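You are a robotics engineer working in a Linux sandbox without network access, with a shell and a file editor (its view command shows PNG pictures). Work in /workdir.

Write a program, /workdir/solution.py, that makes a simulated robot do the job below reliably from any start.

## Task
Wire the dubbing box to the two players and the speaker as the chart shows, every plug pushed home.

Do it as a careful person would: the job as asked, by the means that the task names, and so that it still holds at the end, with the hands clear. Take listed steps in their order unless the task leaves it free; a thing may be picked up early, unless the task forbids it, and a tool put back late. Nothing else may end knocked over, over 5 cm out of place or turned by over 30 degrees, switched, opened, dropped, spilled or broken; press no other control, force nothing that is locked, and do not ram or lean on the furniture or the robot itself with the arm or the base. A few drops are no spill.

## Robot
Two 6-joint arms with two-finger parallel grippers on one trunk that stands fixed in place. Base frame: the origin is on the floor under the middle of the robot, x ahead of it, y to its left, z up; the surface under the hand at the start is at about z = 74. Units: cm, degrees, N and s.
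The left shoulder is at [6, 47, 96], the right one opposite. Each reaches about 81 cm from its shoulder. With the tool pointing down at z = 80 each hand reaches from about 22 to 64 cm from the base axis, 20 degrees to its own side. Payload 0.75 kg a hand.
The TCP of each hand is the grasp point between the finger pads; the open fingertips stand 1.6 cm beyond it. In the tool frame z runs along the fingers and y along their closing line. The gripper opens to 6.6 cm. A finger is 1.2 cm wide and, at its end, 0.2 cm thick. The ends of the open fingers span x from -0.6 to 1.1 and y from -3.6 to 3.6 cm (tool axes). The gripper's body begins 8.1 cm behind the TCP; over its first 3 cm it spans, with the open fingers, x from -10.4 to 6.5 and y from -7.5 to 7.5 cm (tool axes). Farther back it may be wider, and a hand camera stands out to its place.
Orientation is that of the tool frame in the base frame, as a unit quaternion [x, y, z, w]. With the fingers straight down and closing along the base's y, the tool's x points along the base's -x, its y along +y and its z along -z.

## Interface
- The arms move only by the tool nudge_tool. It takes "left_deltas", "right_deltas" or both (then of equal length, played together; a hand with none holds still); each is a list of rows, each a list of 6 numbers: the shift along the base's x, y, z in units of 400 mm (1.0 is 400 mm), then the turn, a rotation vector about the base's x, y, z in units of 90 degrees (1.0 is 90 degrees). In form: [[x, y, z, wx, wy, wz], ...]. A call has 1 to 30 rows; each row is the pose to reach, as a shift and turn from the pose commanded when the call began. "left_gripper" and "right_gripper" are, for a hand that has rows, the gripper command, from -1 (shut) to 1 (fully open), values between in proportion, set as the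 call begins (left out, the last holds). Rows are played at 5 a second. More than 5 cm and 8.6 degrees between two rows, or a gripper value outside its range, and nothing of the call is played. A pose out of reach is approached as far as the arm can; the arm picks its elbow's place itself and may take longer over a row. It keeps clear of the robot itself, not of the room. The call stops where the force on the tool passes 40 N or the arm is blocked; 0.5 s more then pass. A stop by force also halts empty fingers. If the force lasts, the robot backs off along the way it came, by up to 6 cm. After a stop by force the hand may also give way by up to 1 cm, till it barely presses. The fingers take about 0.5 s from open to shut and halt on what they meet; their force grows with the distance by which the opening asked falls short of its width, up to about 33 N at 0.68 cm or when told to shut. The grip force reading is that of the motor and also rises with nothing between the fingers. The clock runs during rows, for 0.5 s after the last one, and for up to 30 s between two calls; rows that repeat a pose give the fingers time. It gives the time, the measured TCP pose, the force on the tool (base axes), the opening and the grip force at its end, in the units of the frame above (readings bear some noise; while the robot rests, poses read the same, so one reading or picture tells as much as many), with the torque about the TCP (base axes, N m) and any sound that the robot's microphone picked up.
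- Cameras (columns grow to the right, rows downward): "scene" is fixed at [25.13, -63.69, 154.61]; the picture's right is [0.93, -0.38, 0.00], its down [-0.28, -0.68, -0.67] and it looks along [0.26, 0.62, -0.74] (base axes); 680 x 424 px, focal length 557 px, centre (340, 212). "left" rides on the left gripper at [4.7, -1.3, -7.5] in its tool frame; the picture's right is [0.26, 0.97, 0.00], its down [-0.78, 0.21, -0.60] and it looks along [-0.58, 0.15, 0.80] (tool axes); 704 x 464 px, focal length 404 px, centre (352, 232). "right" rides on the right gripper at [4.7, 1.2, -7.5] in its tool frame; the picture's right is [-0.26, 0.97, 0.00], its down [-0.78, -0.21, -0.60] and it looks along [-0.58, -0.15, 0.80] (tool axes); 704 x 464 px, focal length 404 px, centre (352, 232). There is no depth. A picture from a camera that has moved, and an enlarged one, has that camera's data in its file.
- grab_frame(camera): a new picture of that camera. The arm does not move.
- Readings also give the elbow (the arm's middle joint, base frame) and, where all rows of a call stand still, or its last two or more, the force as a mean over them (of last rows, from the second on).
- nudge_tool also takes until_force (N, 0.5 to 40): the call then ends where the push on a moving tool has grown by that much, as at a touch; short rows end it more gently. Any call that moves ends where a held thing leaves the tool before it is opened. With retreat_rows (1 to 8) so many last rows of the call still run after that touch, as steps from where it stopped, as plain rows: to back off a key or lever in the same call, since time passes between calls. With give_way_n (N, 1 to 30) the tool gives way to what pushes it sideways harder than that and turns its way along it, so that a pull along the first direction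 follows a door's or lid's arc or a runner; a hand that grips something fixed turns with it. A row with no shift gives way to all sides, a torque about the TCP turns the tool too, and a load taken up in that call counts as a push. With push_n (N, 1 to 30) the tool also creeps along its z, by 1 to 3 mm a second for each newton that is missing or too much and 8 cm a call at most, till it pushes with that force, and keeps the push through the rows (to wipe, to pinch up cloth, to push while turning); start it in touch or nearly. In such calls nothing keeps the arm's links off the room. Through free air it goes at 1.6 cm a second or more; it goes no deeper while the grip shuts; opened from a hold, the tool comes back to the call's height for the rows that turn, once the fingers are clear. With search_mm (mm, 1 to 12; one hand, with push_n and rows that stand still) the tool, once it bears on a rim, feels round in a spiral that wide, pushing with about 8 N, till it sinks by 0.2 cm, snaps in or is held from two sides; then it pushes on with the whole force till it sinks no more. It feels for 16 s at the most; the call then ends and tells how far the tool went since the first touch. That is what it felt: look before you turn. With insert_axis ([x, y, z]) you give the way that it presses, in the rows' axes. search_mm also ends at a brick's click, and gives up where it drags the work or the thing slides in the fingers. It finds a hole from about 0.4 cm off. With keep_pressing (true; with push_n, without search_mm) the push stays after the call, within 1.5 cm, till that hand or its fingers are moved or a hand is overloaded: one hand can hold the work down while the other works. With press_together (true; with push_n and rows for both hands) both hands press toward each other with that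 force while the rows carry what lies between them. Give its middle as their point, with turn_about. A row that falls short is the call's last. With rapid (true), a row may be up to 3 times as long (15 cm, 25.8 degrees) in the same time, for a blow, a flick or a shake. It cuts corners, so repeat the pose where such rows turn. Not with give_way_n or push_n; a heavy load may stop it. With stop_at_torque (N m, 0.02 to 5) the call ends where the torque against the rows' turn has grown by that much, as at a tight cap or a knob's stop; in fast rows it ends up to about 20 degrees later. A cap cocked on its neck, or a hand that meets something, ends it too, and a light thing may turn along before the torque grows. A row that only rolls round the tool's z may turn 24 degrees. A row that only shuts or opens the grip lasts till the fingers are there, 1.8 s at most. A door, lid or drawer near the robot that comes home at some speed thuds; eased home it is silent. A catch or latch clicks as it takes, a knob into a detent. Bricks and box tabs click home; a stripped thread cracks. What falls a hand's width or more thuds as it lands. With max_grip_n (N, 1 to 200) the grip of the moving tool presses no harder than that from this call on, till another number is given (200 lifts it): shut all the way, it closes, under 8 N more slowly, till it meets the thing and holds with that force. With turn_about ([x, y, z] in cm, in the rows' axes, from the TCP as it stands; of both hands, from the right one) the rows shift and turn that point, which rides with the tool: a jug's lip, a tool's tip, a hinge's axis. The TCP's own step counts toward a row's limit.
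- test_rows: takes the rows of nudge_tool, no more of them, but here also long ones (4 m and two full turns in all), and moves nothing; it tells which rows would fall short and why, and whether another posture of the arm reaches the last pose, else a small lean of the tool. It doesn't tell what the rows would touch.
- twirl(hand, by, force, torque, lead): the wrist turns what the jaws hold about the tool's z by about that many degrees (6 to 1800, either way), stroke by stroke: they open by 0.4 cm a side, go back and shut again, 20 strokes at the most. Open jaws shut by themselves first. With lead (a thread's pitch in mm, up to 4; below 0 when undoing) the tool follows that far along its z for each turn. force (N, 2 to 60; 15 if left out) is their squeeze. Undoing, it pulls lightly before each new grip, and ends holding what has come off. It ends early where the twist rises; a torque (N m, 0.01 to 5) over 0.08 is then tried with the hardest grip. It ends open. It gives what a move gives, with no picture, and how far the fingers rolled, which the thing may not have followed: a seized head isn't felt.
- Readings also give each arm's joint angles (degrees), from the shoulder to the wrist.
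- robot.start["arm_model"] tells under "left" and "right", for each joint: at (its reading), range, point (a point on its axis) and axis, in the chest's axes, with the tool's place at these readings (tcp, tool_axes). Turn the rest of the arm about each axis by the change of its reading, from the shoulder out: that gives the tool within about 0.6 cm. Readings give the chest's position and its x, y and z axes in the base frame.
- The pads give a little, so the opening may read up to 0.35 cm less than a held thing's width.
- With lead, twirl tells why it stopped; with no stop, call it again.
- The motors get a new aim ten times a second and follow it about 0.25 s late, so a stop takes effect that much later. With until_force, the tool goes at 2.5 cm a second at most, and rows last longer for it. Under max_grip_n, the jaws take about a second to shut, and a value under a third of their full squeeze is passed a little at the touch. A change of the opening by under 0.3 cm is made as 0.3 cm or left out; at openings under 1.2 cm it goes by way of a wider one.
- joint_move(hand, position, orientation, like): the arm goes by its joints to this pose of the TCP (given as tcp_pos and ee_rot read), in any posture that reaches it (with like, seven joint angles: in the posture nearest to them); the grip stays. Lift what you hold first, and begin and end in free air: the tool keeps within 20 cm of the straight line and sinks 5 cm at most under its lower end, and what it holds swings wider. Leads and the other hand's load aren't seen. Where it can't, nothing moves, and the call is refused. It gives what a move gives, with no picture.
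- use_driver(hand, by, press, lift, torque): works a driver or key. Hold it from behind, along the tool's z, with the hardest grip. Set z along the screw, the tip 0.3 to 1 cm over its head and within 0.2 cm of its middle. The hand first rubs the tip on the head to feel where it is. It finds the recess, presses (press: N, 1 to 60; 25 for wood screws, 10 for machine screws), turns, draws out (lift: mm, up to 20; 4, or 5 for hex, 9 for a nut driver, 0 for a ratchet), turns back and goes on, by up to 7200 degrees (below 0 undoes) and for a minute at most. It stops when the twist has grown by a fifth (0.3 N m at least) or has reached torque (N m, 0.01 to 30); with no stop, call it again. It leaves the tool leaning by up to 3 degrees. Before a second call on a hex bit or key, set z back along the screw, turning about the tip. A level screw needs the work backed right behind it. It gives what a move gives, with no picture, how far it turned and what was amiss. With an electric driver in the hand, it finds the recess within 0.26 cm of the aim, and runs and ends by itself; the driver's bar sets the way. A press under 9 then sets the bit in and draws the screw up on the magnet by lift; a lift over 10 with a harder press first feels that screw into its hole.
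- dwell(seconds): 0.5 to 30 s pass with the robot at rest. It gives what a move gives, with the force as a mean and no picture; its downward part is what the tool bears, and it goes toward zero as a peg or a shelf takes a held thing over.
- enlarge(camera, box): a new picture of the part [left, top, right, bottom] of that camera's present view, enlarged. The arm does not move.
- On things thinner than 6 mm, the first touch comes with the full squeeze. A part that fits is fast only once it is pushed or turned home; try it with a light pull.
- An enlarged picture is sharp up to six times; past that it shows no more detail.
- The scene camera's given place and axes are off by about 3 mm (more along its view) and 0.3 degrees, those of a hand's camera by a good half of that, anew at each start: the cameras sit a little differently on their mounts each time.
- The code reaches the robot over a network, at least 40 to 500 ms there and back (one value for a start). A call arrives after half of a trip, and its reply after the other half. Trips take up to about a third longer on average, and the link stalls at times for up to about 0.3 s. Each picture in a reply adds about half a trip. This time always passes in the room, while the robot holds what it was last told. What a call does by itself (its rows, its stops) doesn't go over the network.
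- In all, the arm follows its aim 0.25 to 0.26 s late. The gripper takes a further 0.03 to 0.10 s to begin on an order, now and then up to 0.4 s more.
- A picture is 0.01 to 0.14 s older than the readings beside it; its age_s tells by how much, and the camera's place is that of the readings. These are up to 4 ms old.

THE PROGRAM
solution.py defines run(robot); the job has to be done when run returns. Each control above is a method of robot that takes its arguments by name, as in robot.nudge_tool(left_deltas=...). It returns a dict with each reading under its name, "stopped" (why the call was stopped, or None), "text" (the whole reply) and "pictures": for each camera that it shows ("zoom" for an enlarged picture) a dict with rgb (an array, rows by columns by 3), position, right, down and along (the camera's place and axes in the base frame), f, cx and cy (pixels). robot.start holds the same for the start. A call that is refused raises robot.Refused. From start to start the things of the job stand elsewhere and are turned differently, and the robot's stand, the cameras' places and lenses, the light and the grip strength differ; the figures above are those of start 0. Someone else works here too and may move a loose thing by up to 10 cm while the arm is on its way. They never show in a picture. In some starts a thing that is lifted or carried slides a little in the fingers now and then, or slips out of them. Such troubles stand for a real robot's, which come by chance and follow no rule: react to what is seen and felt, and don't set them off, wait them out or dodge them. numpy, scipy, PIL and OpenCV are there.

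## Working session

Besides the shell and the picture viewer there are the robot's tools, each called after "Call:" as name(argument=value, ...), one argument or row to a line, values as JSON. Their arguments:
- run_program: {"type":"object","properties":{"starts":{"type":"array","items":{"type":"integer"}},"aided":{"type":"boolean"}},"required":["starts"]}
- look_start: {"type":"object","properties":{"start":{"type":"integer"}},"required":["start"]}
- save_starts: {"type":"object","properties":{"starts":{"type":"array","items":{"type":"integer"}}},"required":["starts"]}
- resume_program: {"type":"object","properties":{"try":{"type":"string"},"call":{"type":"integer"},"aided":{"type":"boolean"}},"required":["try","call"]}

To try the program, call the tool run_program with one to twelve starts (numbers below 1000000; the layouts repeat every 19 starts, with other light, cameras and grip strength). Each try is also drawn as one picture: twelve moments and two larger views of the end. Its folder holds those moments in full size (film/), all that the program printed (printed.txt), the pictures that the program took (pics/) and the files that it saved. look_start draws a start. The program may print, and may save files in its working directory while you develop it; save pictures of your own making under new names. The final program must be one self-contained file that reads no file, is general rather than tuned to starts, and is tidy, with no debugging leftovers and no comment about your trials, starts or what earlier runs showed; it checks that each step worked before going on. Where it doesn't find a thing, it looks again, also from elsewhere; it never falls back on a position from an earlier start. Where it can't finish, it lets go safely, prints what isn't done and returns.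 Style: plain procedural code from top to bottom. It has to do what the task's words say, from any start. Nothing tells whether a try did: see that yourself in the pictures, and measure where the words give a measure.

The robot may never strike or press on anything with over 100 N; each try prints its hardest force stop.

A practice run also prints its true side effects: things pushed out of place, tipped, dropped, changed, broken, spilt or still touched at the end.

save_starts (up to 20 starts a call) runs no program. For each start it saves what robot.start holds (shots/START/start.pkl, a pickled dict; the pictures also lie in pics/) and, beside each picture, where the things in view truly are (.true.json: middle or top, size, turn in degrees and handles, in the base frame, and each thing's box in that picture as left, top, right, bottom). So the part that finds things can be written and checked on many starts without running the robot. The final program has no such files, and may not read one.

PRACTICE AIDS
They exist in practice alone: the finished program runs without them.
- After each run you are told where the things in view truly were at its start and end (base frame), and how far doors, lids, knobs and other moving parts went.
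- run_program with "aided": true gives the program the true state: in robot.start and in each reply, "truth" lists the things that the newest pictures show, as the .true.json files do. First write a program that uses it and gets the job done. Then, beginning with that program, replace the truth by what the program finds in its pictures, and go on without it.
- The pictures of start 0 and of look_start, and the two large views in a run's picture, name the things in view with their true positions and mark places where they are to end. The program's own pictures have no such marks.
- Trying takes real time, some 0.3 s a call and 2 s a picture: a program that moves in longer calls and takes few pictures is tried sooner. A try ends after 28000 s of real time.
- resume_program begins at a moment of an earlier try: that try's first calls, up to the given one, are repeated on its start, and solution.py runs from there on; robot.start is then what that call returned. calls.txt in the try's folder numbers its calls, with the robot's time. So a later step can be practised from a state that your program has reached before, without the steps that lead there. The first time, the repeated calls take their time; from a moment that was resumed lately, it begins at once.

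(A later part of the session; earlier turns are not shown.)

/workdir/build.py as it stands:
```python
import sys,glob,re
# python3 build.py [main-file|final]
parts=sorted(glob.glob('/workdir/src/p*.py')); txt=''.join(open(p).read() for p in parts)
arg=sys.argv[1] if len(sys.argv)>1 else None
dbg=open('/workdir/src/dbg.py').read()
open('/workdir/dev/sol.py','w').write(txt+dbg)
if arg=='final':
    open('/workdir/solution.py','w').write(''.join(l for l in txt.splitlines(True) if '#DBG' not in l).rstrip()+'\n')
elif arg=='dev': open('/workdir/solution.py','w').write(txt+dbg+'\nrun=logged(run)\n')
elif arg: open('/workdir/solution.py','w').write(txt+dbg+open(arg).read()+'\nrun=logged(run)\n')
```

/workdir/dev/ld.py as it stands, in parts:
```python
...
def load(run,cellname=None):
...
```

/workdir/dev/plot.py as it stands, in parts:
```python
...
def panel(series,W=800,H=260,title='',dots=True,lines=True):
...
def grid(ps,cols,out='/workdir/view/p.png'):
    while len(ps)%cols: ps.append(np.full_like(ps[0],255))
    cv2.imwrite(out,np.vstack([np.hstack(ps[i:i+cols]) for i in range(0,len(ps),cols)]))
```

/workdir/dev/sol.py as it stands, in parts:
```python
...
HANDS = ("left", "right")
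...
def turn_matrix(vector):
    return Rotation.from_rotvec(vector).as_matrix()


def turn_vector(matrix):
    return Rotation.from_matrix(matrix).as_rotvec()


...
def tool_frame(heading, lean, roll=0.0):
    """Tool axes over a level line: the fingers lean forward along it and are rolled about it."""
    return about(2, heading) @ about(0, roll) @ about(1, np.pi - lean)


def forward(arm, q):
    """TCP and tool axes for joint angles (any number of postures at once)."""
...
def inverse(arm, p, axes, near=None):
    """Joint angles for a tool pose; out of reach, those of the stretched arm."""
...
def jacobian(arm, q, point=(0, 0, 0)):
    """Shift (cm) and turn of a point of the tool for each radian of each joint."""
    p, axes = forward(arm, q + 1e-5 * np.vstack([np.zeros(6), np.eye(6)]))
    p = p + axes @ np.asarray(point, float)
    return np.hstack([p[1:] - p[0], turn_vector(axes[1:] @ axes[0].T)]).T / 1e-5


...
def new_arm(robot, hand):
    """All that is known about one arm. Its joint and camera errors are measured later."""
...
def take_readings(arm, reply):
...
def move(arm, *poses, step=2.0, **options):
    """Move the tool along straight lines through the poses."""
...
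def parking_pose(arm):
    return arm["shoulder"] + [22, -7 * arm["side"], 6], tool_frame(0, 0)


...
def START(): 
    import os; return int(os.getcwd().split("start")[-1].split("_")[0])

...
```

View /workdir/view/p.png

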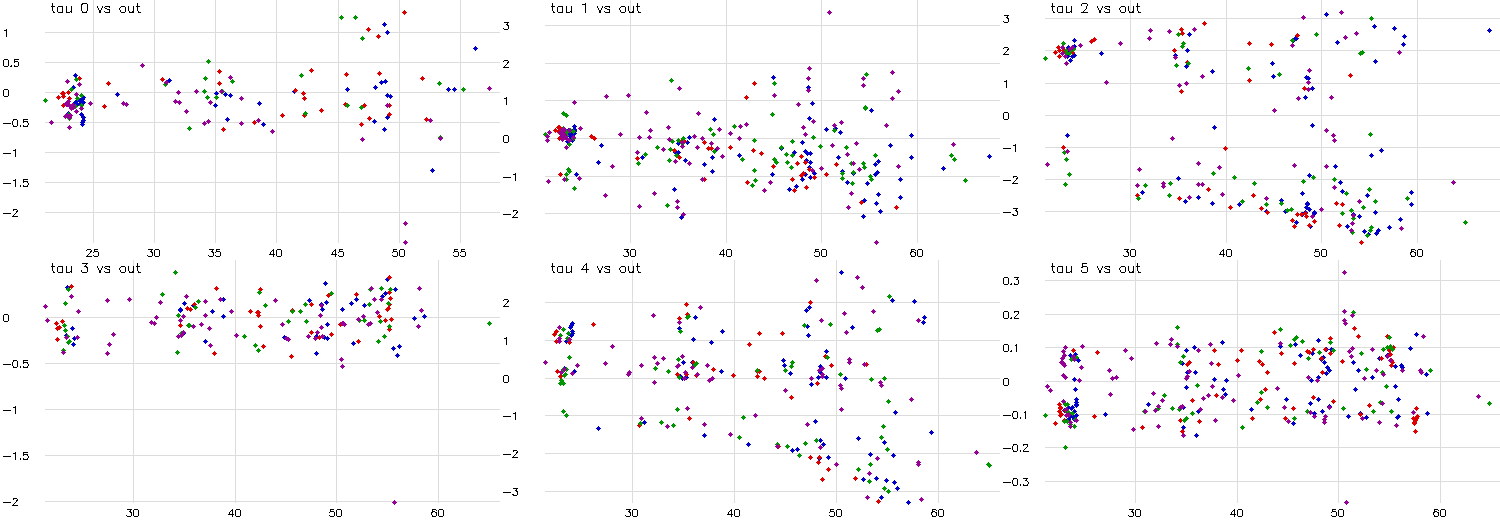

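```bash
cd /workdir/dev && python3 - <<'E'
from sol import *
from plot import *
ps=[]
data={}
for run in ('0','1','13'):
    S=pickle.load(open('/tmp/ser_013_start%s.pkl'%run,'rb'))
    for h in HANDS:
        rows=[];prev=None
        for s in S:
            if s['h']!=h: continue
            a={'shoulder':s['shoulder']}
            p,_=forward(a,s['read']); J=jacobian(a,s['read']); 
            s['tau']=-(s['F']@J[:3]/100); s['tt']=-s['T']@J[3:]; s['lag']=np.degrees(s['qs'][-1]-s['read'])
            if prev is not None and prev['seg']==s['seg'] and not s['stopped'] and np.abs(s['read']-prev['read']).max()<0.06 and s['open']<1.5:
                rows.append(np.r_[s['tau']-prev['tau'],s['tt']-prev['tt'],s['lag']-prev['lag'],s['tau'],np.degrees(s['read']-s['before']),np.linalg.norm(s['F'])])
            prev=s
        data[run,h]=np.array(rows)
R=np.vstack(list(data.values()))
for j in range(6):
    c=np.linalg.lstsq(R[:,[j,6+j]],R[:,12+j],rcond=None)[0]; print(j,c,np.std(R[:,12+j]),np.std(R[:,12+j]-R[:,[j,6+j]]@c))
    c=np.linalg.lstsq(R[:,:12],R[:,12+j],rcond=None)[0]; print('   ',c,np.std(R[:,12+j]-R[:,:12]@c))
for j in range(3): ps.append(panel([(r[:,12+j],r[:,j]) for r in data.values()],W=500,H=300,title='dtau vs dlag %d'%j,lines=False))
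for j in range(3): ps.append(panel([(np.clip(r[r[:,30]<14,24+j],-1,1),r[r[:,30]<14,18+j]) for r in data.values()],W=500,H=300,title='tau vs moved %d'%j,lines=False))
grid(ps,3)
E
```

```text
0 [ 0.47 -0.01] 0.6492274258085039 0.44170180331530884
    [ 2.35e-01  2.85e-02 -1.47e-01  1.00e+00  2.18e-01 -9.78e+02 -2.60e-01 -1.28e+09  1.28e+09  5.37e-01 -7.94e-01 -4.04e-01] 0.2831400021778153
1 [0.18 1.19] 0.6326122564105262 0.5477285352849035
    [ 3.80e-02  3.01e-01  4.02e-02 -2.10e-02 -3.70e-01 -3.13e+03  5.96e-01 -4.11e+09  4.11e+09  3.77e-01 -1.31e-01  2.70e-01] 0.2790116485790664
2 [0.18 0.86] 0.6575259386386981 0.37891024072544693
    [ 4.19e-02 -1.05e-01  2.78e-01  3.24e-02 -1.13e-01  9.04e+02  4.62e-01  1.19e+09 -1.19e+09 -6.35e-01  6.83e-01  6.87e-01] 0.356974283179794
3 [0.67 1.88] 0.5307688728727425 0.37326496924180674
    [ 5.36e-02  3.75e-02 -1.74e-02  6.45e-01  2.00e-02  6.57e+03 -6.31e-01  8.63e+09 -8.63e+09  1.81e+00 -8.63e-02 -1.01e+00] 0.3627433871132592
4 [0.13 0.55] 0.44462078643039304 0.38983288590210957
    [ 5.87e-02  1.27e-02  1.28e-01 -8.98e-02 -8.51e-02  1.85e+03  5.00e-01  2.43e+09 -2.43e+09  4.36e-01  6.71e-02  3.01e-01] 0.3615849303183758
5 [0.   0.89] 0.4028876819369045 0.39614028075156626
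    [ 1.40e-02 -5.38e-02  9.05e-03  9.94e-02  1.42e-02 -4.59e+03  1.42e-01 -6.02e+09  6.02e+09 -1.01e+00 -9.13e-01  1.45e+00] 0.37753208976023295
```

View /workdir/view/p.png

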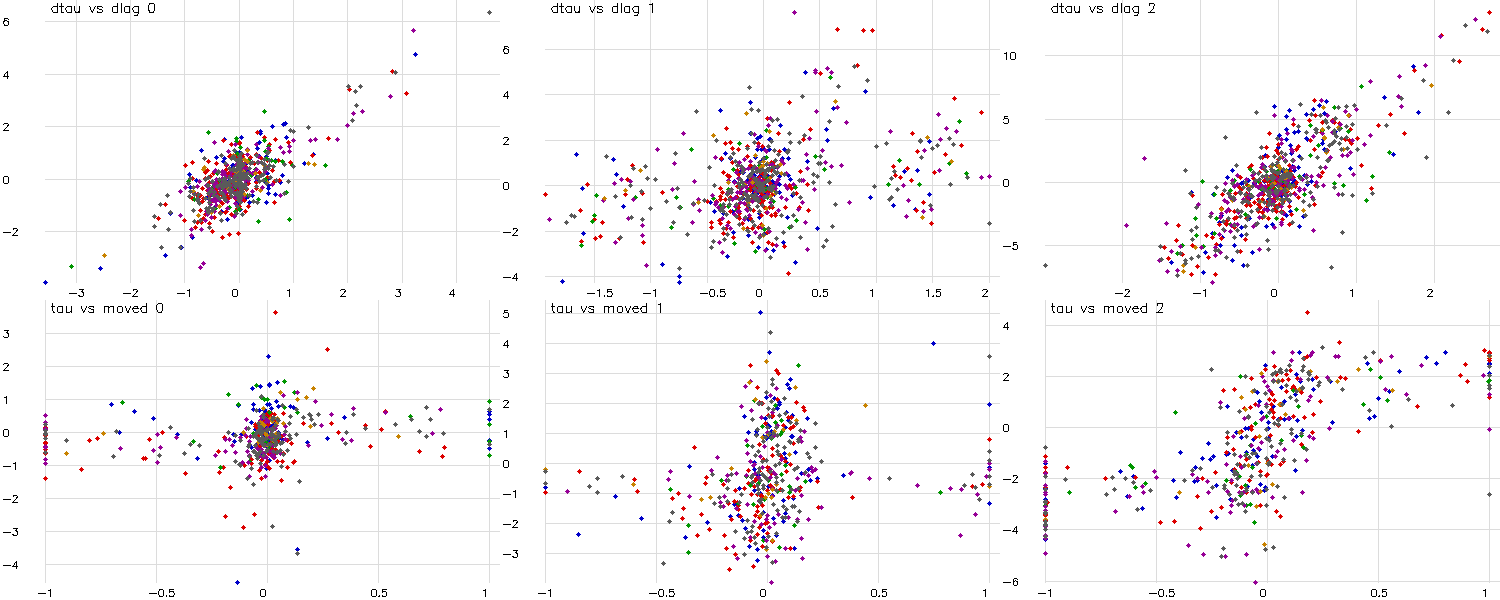

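```bash
cd /workdir && cat > dev/e3.py <<'E'

def run(robot):
    arms={h:new_arm(robot,h) for h in HANDS}
    move(arms['left'],parking_pose(arms['left']),step=3.5)
    a=arms['right']
    base=np.array([40.,8,80]); R=tool_frame(np.radians(14),np.radians(25))
    move(a,(base+[-2,0,8],R),step=3.0)
    out={}
    def ramp(name,rowsets,**opt):
        move(a,(base-[2,0,0],R),(base,R),step=1.0)
        Q=[a['read']]; p,ax=forward(a,a['aim']); C=[a['aim']]
        for rows in rowsets:
            if callable(rows): rows=rows(p,ax)
            rows=np.array(rows,float)
            take_readings(a,robot.nudge_tool(right_deltas=(rows/[40,40,40,90,90,90]).tolist(),**opt))
            p=p+rows[-1,:3]; ax=turn_matrix(np.radians(rows[-1,3:]))@ax
            Q.append(a['read']); C.append(inverse(a,p,ax,a['aim']))
        a['aim']=C[-1]; out[name]=(np.array(C),np.array(Q),a['shoulder'])
    def jrow(j,d):
        def f(p,ax):
            q=inverse(a,p,ax,a['aim']); q[j]+=np.radians(d); p2,ax2=forward(a,q)
            return [np.r_[p2-p,np.degrees(turn_vector(ax2@ax.T))]]
        return f
    k=START()
    x=lambda d:[d,0,0,0,0,0]
    if k==1:
        ramp('x.2',[[x(.2)]]*16); ramp('x.05',[[x(.05)]]*24); ramp('x.2x2',[[x(.2)]*2]*16); ramp('x.2 fine',[[x(.05),x(.1),x(.15),x(.2)]]*16)
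    if k==20:
        ramp('q3',[jrow(3,.15)]*12+[jrow(3,-.15)]*12); ramp('q4',[jrow(4,.15)]*12+[jrow(4,-.15)]*12); ramp('q0',[jrow(0,.1)]*14+[jrow(0,-.1)]*14)
    if k==39:
        ramp('x.2 give',[[x(.2)]]*16,give_way_n=30); ramp('x.05 give',[[x(.05)]]*24,give_way_n=30); ramp('x.4',[[x(.4)]]*10); ramp('q2',[jrow(2,.15)]*14+[jrow(2,-.15)]*14)
    pickle.dump(out,open('ramp.pkl','wb'))
E
python3 build.py dev/e3.py
```

```text
(no output)
```

Call:
run_program(
  starts=[1,20,39],
  aided=true,
)

```text
start 1: the program ran to its end; ended at 94 s after 78 calls; force stops 0; side effects: none; picture: runs/015_start1/film.png
truly, at the start (base frame, cm): green lead middle [28.3, 4.2, 74.3]; green plug middle [25.9, 25.5, 74.6], turned 3.0 degrees; green plug middle [29.9, 25.6, 74.6], turned 3.0 degrees; white lead middle [42.1, -24.5, 74.3]; white plug middle [34.3, -12.9, 74.6], turned 27.0 degrees; white plug middle [37.8, -11.1, 74.6], turned 27.0 degrees; red lead middle [50.3, -27.8, 74.9]; red plug middle [43.6, -20.8, 74.6], turned 27.0 degrees; red plug middle [47.1, -19.0, 74.6], turned 28.0 degrees; yellow lead middle [31.2, -31.1, 74.4]; yellow plug middle [30.6, -21.3, 74.8], turned -1.0 degrees; yellow plug middle [34.8, -22.0, 74.6], turned -11.0 degrees; blue lead middle [44.3, 11.9, 74.3]; blue plug middle [43.5, 26.1, 74.6], turned -2.0 degrees; blue plug middle [47.5, 25.9, 74.6], turned -3.0 degrees; orange lead middle [46.4, 18.2, 74.4]
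truly, at the end (base frame, cm): green lead middle [28.3, 4.2, 74.3]; green plug middle [25.9, 25.5, 74.6], turned 3.0 degrees; green plug middle [29.9, 25.6, 74.6], turned 3.0 degrees; white lead middle [42.1, -24.5, 74.3]; white plug middle [34.3, -12.9, 74.6], turned 27.0 degrees; white plug middle [37.8, -11.1, 74.6], turned 27.0 degrees; red lead middle [50.3, -27.8, 74.9]; red plug middle [43.6, -20.8, 74.6], turned 27.0 degrees; red plug middle [47.1, -19.0, 74.6], turned 28.0 degrees; yellow lead middle [31.2, -31.1, 74.4]; yellow plug middle [30.6, -21.3, 74.8], turned -1.0 degrees; yellow plug middle [34.8, -22.0, 74.6], turned -11.0 degrees; blue lead middle [44.3, 11.9, 74.3]; blue plug middle [43.5, 26.1, 74.6], turned -2.0 degrees; blue plug middle [47.5, 25.9, 74.6], turned -3.0 degrees; orange lead middle [46.4, 18.2, 74.4]

start 20: the program ran to its end; ended at 76 s after 81 calls; force stops 0; side effects: none; picture: runs/015_start20/film.png
truly, at the start (base frame, cm): green lead middle [28.3, 4.2, 74.3]; green plug middle [25.9, 25.5, 74.6], turned 3.0 degrees; green plug middle [29.9, 25.6, 74.6], turned 3.0 degrees; white lead middle [42.1, -24.5, 74.3]; white plug middle [34.3, -12.9, 74.6], turned 27.0 degrees; white plug middle [37.8, -11.1, 74.6], turned 27.0 degrees; red lead middle [50.3, -27.8, 74.9]; red plug middle [43.6, -20.8, 74.6], turned 27.0 degrees; red plug middle [47.1, -19.0, 74.6], turned 28.0 degrees; yellow lead middle [31.2, -31.1, 74.4]; yellow plug middle [30.6, -21.3, 74.8], turned -1.0 degrees; yellow plug middle [34.8, -22.0, 74.6], turned -11.0 degrees; blue lead middle [44.3, 11.9, 74.3]; blue plug middle [43.5, 26.1, 74.6], turned -2.0 degrees; blue plug middle [47.5, 25.9, 74.6], turned -3.0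 degrees; orange lead middle [46.4, 18.2, 74.4]
truly, at the end (base frame, cm): green lead middle [28.3, 4.2, 74.3]; green plug middle [25.9, 25.5, 74.6], turned 3.0 degrees; green plug middle [29.9, 25.6, 74.6], turned 3.0 degrees; white lead middle [42.1, -24.5, 74.3]; white plug middle [34.3, -12.9, 74.6], turned 27.0 degrees; white plug middle [37.8, -11.1, 74.6], turned 27.0 degrees; red lead middle [50.3, -27.8, 74.9]; red plug middle [43.6, -20.8, 74.6], turned 27.0 degrees; red plug middle [47.1, -19.0, 74.6], turned 28.0 degrees; yellow lead middle [31.2, -31.1, 74.4]; yellow plug middle [30.6, -21.3, 74.8], turned -1.0 degrees; yellow plug middle [34.8, -22.0, 74.6], turned -11.0 degrees; blue lead middle [44.3, 11.9, 74.3]; blue plug middle [43.5, 26.1, 74.6], turned -2.0 degrees; blue plug middle [47.5, 25.9, 74.6], turned -3.0 degrees; orange lead middle [46.4, 18.2, 74.4]

start 39: the program ran to its end; ended at 82 s after 84 calls; force stops 0; side effects: none; picture: runs/015_start39/film.png
truly, at the start (base frame, cm): green lead middle [28.3, 4.2, 74.3]; green plug middle [25.9, 25.5, 74.6], turned 3.0 degrees; green plug middle [29.9, 25.6, 74.6], turned 3.0 degrees; white lead middle [42.1, -24.5, 74.3]; white plug middle [34.3, -12.9, 74.6], turned 27.0 degrees; white plug middle [37.8, -11.1, 74.6], turned 27.0 degrees; red lead middle [50.3, -27.8, 74.9]; red plug middle [43.6, -20.8, 74.6], turned 27.0 degrees; red plug middle [47.1, -19.0, 74.6], turned 28.0 degrees; yellow lead middle [31.2, -31.1, 74.4]; yellow plug middle [30.6, -21.3, 74.8], turned -1.0 degrees; yellow plug middle [34.8, -22.0, 74.6], turned -11.0 degrees; blue lead middle [44.3, 11.9, 74.3]; blue plug middle [43.5, 26.1, 74.6], turned -2.0 degrees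; blue plug middle [47.5, 25.9, 74.6], turned -3.0 degrees; orange lead middle [46.4, 18.2, 74.4]
truly, at the end (base frame, cm): green lead middle [28.3, 4.2, 74.3]; green plug middle [25.9, 25.5, 74.6], turned 3.0 degrees; green plug middle [29.9, 25.6, 74.6], turned 3.0 degrees; white lead middle [42.1, -24.5, 74.3]; white plug middle [34.3, -12.9, 74.6], turned 27.0 degrees; white plug middle [37.8, -11.1, 74.6], turned 27.0 degrees; red lead middle [50.3, -27.8, 74.9]; red plug middle [43.6, -20.8, 74.6], turned 27.0 degrees; red plug middle [47.1, -19.0, 74.6], turned 28.0 degrees; yellow lead middle [31.2, -31.1, 74.4]; yellow plug middle [30.6, -21.3, 74.8], turned -1.0 degrees; yellow plug middle [34.8, -22.0, 74.6], turned -11.0 degrees; blue lead middle [44.3, 11.9, 74.3]; blue plug middle [43.5, 26.1, 74.6], turned -2.0 degrees; blue plug middle [47.5, 25.9, 74.6], turned -3.0 degrees; orange lead middle [46.4, 18.2, 74.4]
```

```bash
cd /workdir/dev && python3 - <<'E'
from sol import *
from plot import *
import glob
ps=[]
for f in sorted(glob.glob('../runs/015*/ramp.pkl')):
    for k,(C,Q,sh) in pickle.load(open(f,'rb')).items():
        e=np.degrees(Q-C); a={'shoulder':sh}; d=forward(a,Q)[0]-forward(a,C)[0]
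        print(k,np.degrees(Q[0]).round(),d[2:].std(0).round(3).tolist())
        ps.append(panel([e[:,j] for j in range(6)],W=500,H=240,title=k))
grid(ps,3)
E
```

```text
x.2 [ 64.  74.  29. -21.  63.  57.] [0.067, 0.057, 0.045]
x.05 [ 64.  74.  29. -21.  62.  57.] [0.043, 0.053, 0.044]
x.2x2 [ 64.  76.  24. -21.  64.  57.] [0.11, 0.101, 0.023]
x.2 fine [ 64.  74.  29. -21.  62.  57.] [0.052, 0.036, 0.042]
q3 [ 64.  73.  29. -22.  62.  57.] [0.069, 0.053, 0.128]
q4 [ 64.  74.  28. -22.  62.  58.] [0.079, 0.092, 0.206]
q0 [ 64.  74.  28. -21.  63.  57.] [0.276, 0.107, 0.28]
x.2 give [ 64.  75.  27. -21.  63.  57.] [0.029, 0.055, 0.04]
x.05 give [ 64.  74.  29. -22.  62.  57.] [0.031, 0.031, 0.032]
x.4 [ 64.  75.  27. -21.  63.  57.] [0.274, 0.046, 0.056]
q2 [ 64.  73.  31. -22.  61.  59.] [0.034, 0.085, 0.145]
```

View /workdir/view/p.png

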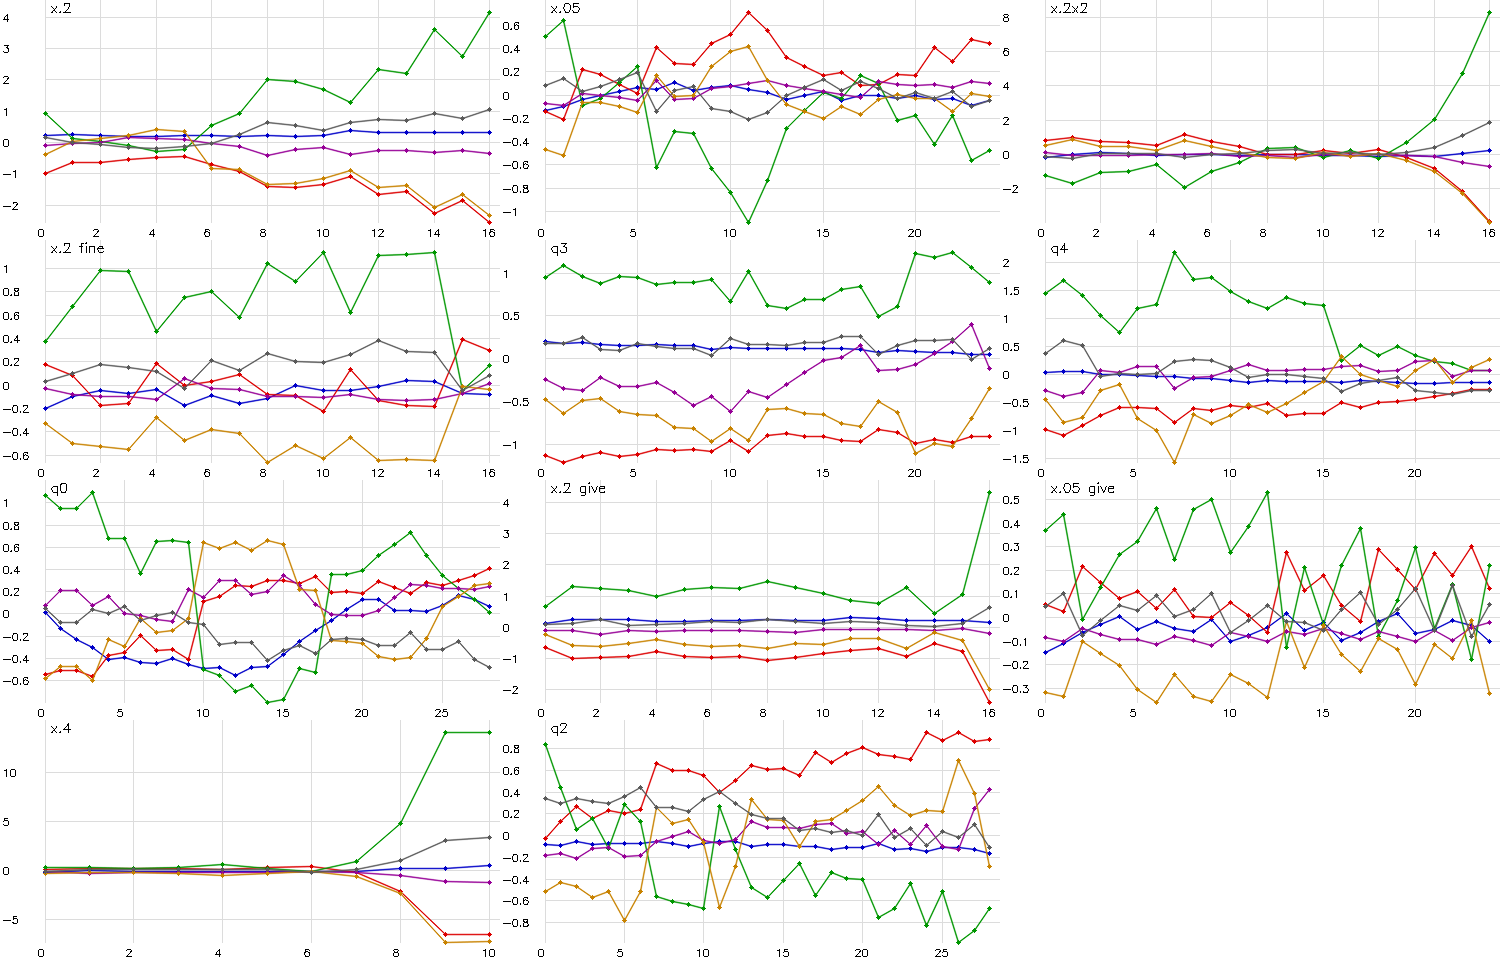

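```bash
cd /workdir/dev && python3 - <<'E'
from sol import *
from plot import *
ps=[[] for j in range(6)]
for run in ('0','1','13','8'):
    S=pickle.load(open('/tmp/ser_013_start%s.pkl'%run,'rb'))
    free=set()
    for l in open('../runs/013_start%s/dbg.txt'%run):
        if 'press' in l or 'down' in l: free|={int(l.split()[0][1:]),int(l.split()[0][1:])+1}
    for j in range(6):
        pts=[]
        for h in HANDS:
            last=None
            for s in S:
                if s['h']!=h: continue
                if s['n'] in free or s['stopped'] or np.linalg.norm(s['F'])>18: continue
                mv=np.degrees(s['read']-s['before'])[j]; d=np.diff(s['qs'][:,j]); d=d[np.abs(d)>1e-5]
                if abs(mv)<0.2 or not len(d) or np.sign(d[-1])!=np.sign(mv): continue
                lag=np.degrees(s['qs'][-1]-s['read'])[j]
                if last and last[0]['seg']==s['seg'] and np.sign(mv)!=last[1] and np.abs(s['read']-last[0]['read']).max()<0.12:
                    out=np.linalg.norm((forward({'shoulder':np.zeros(3)},s['read'])[0])[:2])
                    pts.append((out,(lag-last[2])*np.sign(mv)/2))
                last=(s,np.sign(mv),lag)
        pts=np.array(pts); ps[j].append((pts[:,0],np.clip(pts[:,1],-.5,1.5))); print(run,j,len(pts),np.median(pts[:,1]).round(2),np.median(pts[:,0]).round(),end=' | ')
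    print()
grid([panel(p,W=500,H=260,title='play %d'%j,lines=False) for j,p in enumerate(ps)],3)
E
```

```text
0 0 45 0.25 49.0 | 0 1 68 0.82 52.0 | 0 2 78 0.33 53.0 | 0 3 78 0.0 53.0 | 0 4 91 0.05 54.0 | 0 5 76 0.12 53.0 | 
1 0 40 0.21 48.0 | 1 1 37 0.86 48.0 | 1 2 52 0.36 49.0 | 1 3 48 0.07 53.0 | 1 4 63 -0.01 50.0 | 1 5 41 0.25 49.0 | 
13 0 42 0.3 48.0 | 13 1 53 0.8 51.0 | 13 2 51 0.31 50.0 | 13 3 60 0.09 54.0 | 13 4 67 0.06 50.0 | 13 5 51 0.28 51.0 | 
8 0 29 0.26 37.0 | 8 1 35 0.72 42.0 | 8 2 36 0.23 39.0 | 8 3 35 0.1 42.0 | 8 4 55 0.01 42.0 | 8 5 33 0.22 42.0 | 
```

View /workdir/view/p.png

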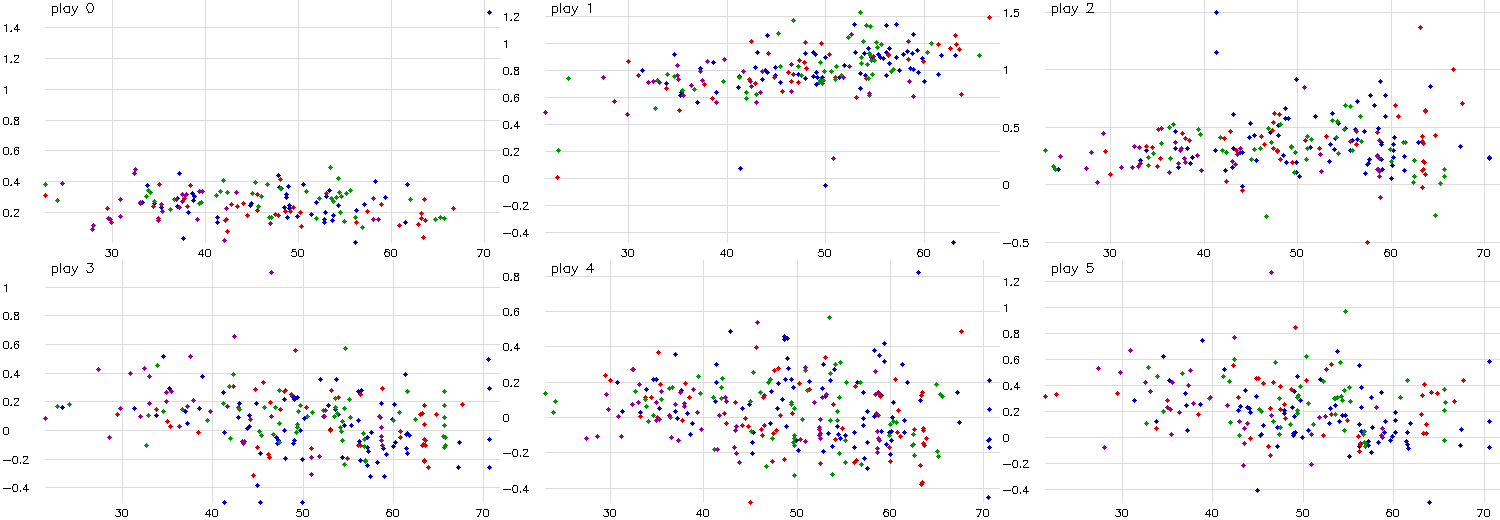

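```bash
cd /workdir
python3 - <<'E'
import json,glob
for s in range(19):
    T={}
    for f in glob.glob('/workdir/shots/%d/**/*.true.json'%s,recursive=True):
        d=json.load(open(f)); d=d if isinstance(d,list) else d.get('things',d)
        for t in d:
            if 'plug' not in t['name'] and 'lead' not in t['name']: T[t['name']]=t
    if s==0: print(T)
    print(s,'; '.join('%s %s %s'%(k[:9],t.get('centre'),t.get('turn',t.get('yaw'))) for k,t in sorted(T.items())))
E
grep -h survey runs/*/dbg.txt | cut -c1-200 | sort -u | head -20
```

```text
{}
0 
1 
2 
3 
4 
5 
6 
7 
8 
9 
10 
11 
12 
13 
14 
15 
16 
17 
18 
[28 37s] survey True table 74.4 [5 7 5 4 3 4 4 4 3 3 1 1] [50.62 15.2 2.43 50.78 -2.52 0.56 50.98 -22.74 0.53 51.22 -46.76 0.46] 1.0
[28 37s] survey True table 74.45 [5 7 5 4 3 5 4 4 3 3 1 1] [50.58 15.3 2.4 50.78 -2.43 0.6 51.02 -22.67 0.67 51.31 -46.7 0.53] 1.0
[28 40s] survey True table 74.02 [6 4 4 5 6 4 4 4 4 3 3 3] [56.03 25.37 17.29 56.9 6.63 0.15 56.87 -13.6 -0.08 54.97 -37.69 -14.48] 1.0
[28 40s] survey True table 74.05 [6 4 3 6 4 4 4 5 5 3 3 3] [55.99 25.39 17.48 56.88 6.67 0.01 56.86 -13.56 -0.07 54.97 -37.63 -14.46] 1.0
[28 43s] survey True table 74.12 [5 4 7 4 4 5 4 5 4 3 3 1] [51.04 19.73 0.65 51.09 1.72 0.01 51.06 -18.52 -0.14 50.99 -42.56 -0.43] 1.0
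[28 44s] survey True table 74.15 [5 4 7 4 4 5 4 5 4 3 3 1] [51.01 19.74 0.68 51.06 1.71 -0.06 51.03 -18.54 -0.15 50.96 -42.56 -0.27] 1.0
[28 53s] survey True table 74.26 [4 3 2 6 5 5 5 4 4 4 3 3] [56.25 29.12 0.4 56.13 11.36 -0.5 55.94 -8.88 -0.54 55.1 -33.55 0.9] 1.0
[28 53s] survey True table 74.31 [4 3 2 6 6 5 5 3 4 4 3 3] [56.31 29.09 0.83 56.17 11.32 -0.56 55.96 -8.92 -0.58 55.1 -33.6 0.82] 1.0
```

```bash
cd /workdir; wc -l src/*.py; cat build.py
```

```text
   52 src/dbg.py
  255 src/p1_arm.py
  229 src/p2_sockets.py
  235 src/p3_plugs.py
  155 src/p4_room.py
  353 src/p5_handling.py
  117 src/p6_job.py
 1396 total
import sys,glob,re
# python3 build.py [main-file|final]
parts=sorted(glob.glob('/workdir/src/p*.py')); txt=''.join(open(p).read() for p in parts)
arg=sys.argv[1] if len(sys.argv)>1 else None
dbg=open('/workdir/src/dbg.py').read()
open('/workdir/dev/sol.py','w').write(txt+dbg)
if arg=='final':
    open('/workdir/solution.py','w').write(''.join(l for l in txt.splitlines(True) if '#DBG' not in l).rstrip()+'\n')
elif arg=='dev': open('/workdir/solution.py','w').write(txt+dbg+'\nrun=logged(run)\n')
elif arg: open('/workdir/solution.py','w').write(txt+dbg+open(arg).read()+'\nrun=logged(run)\n')
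```

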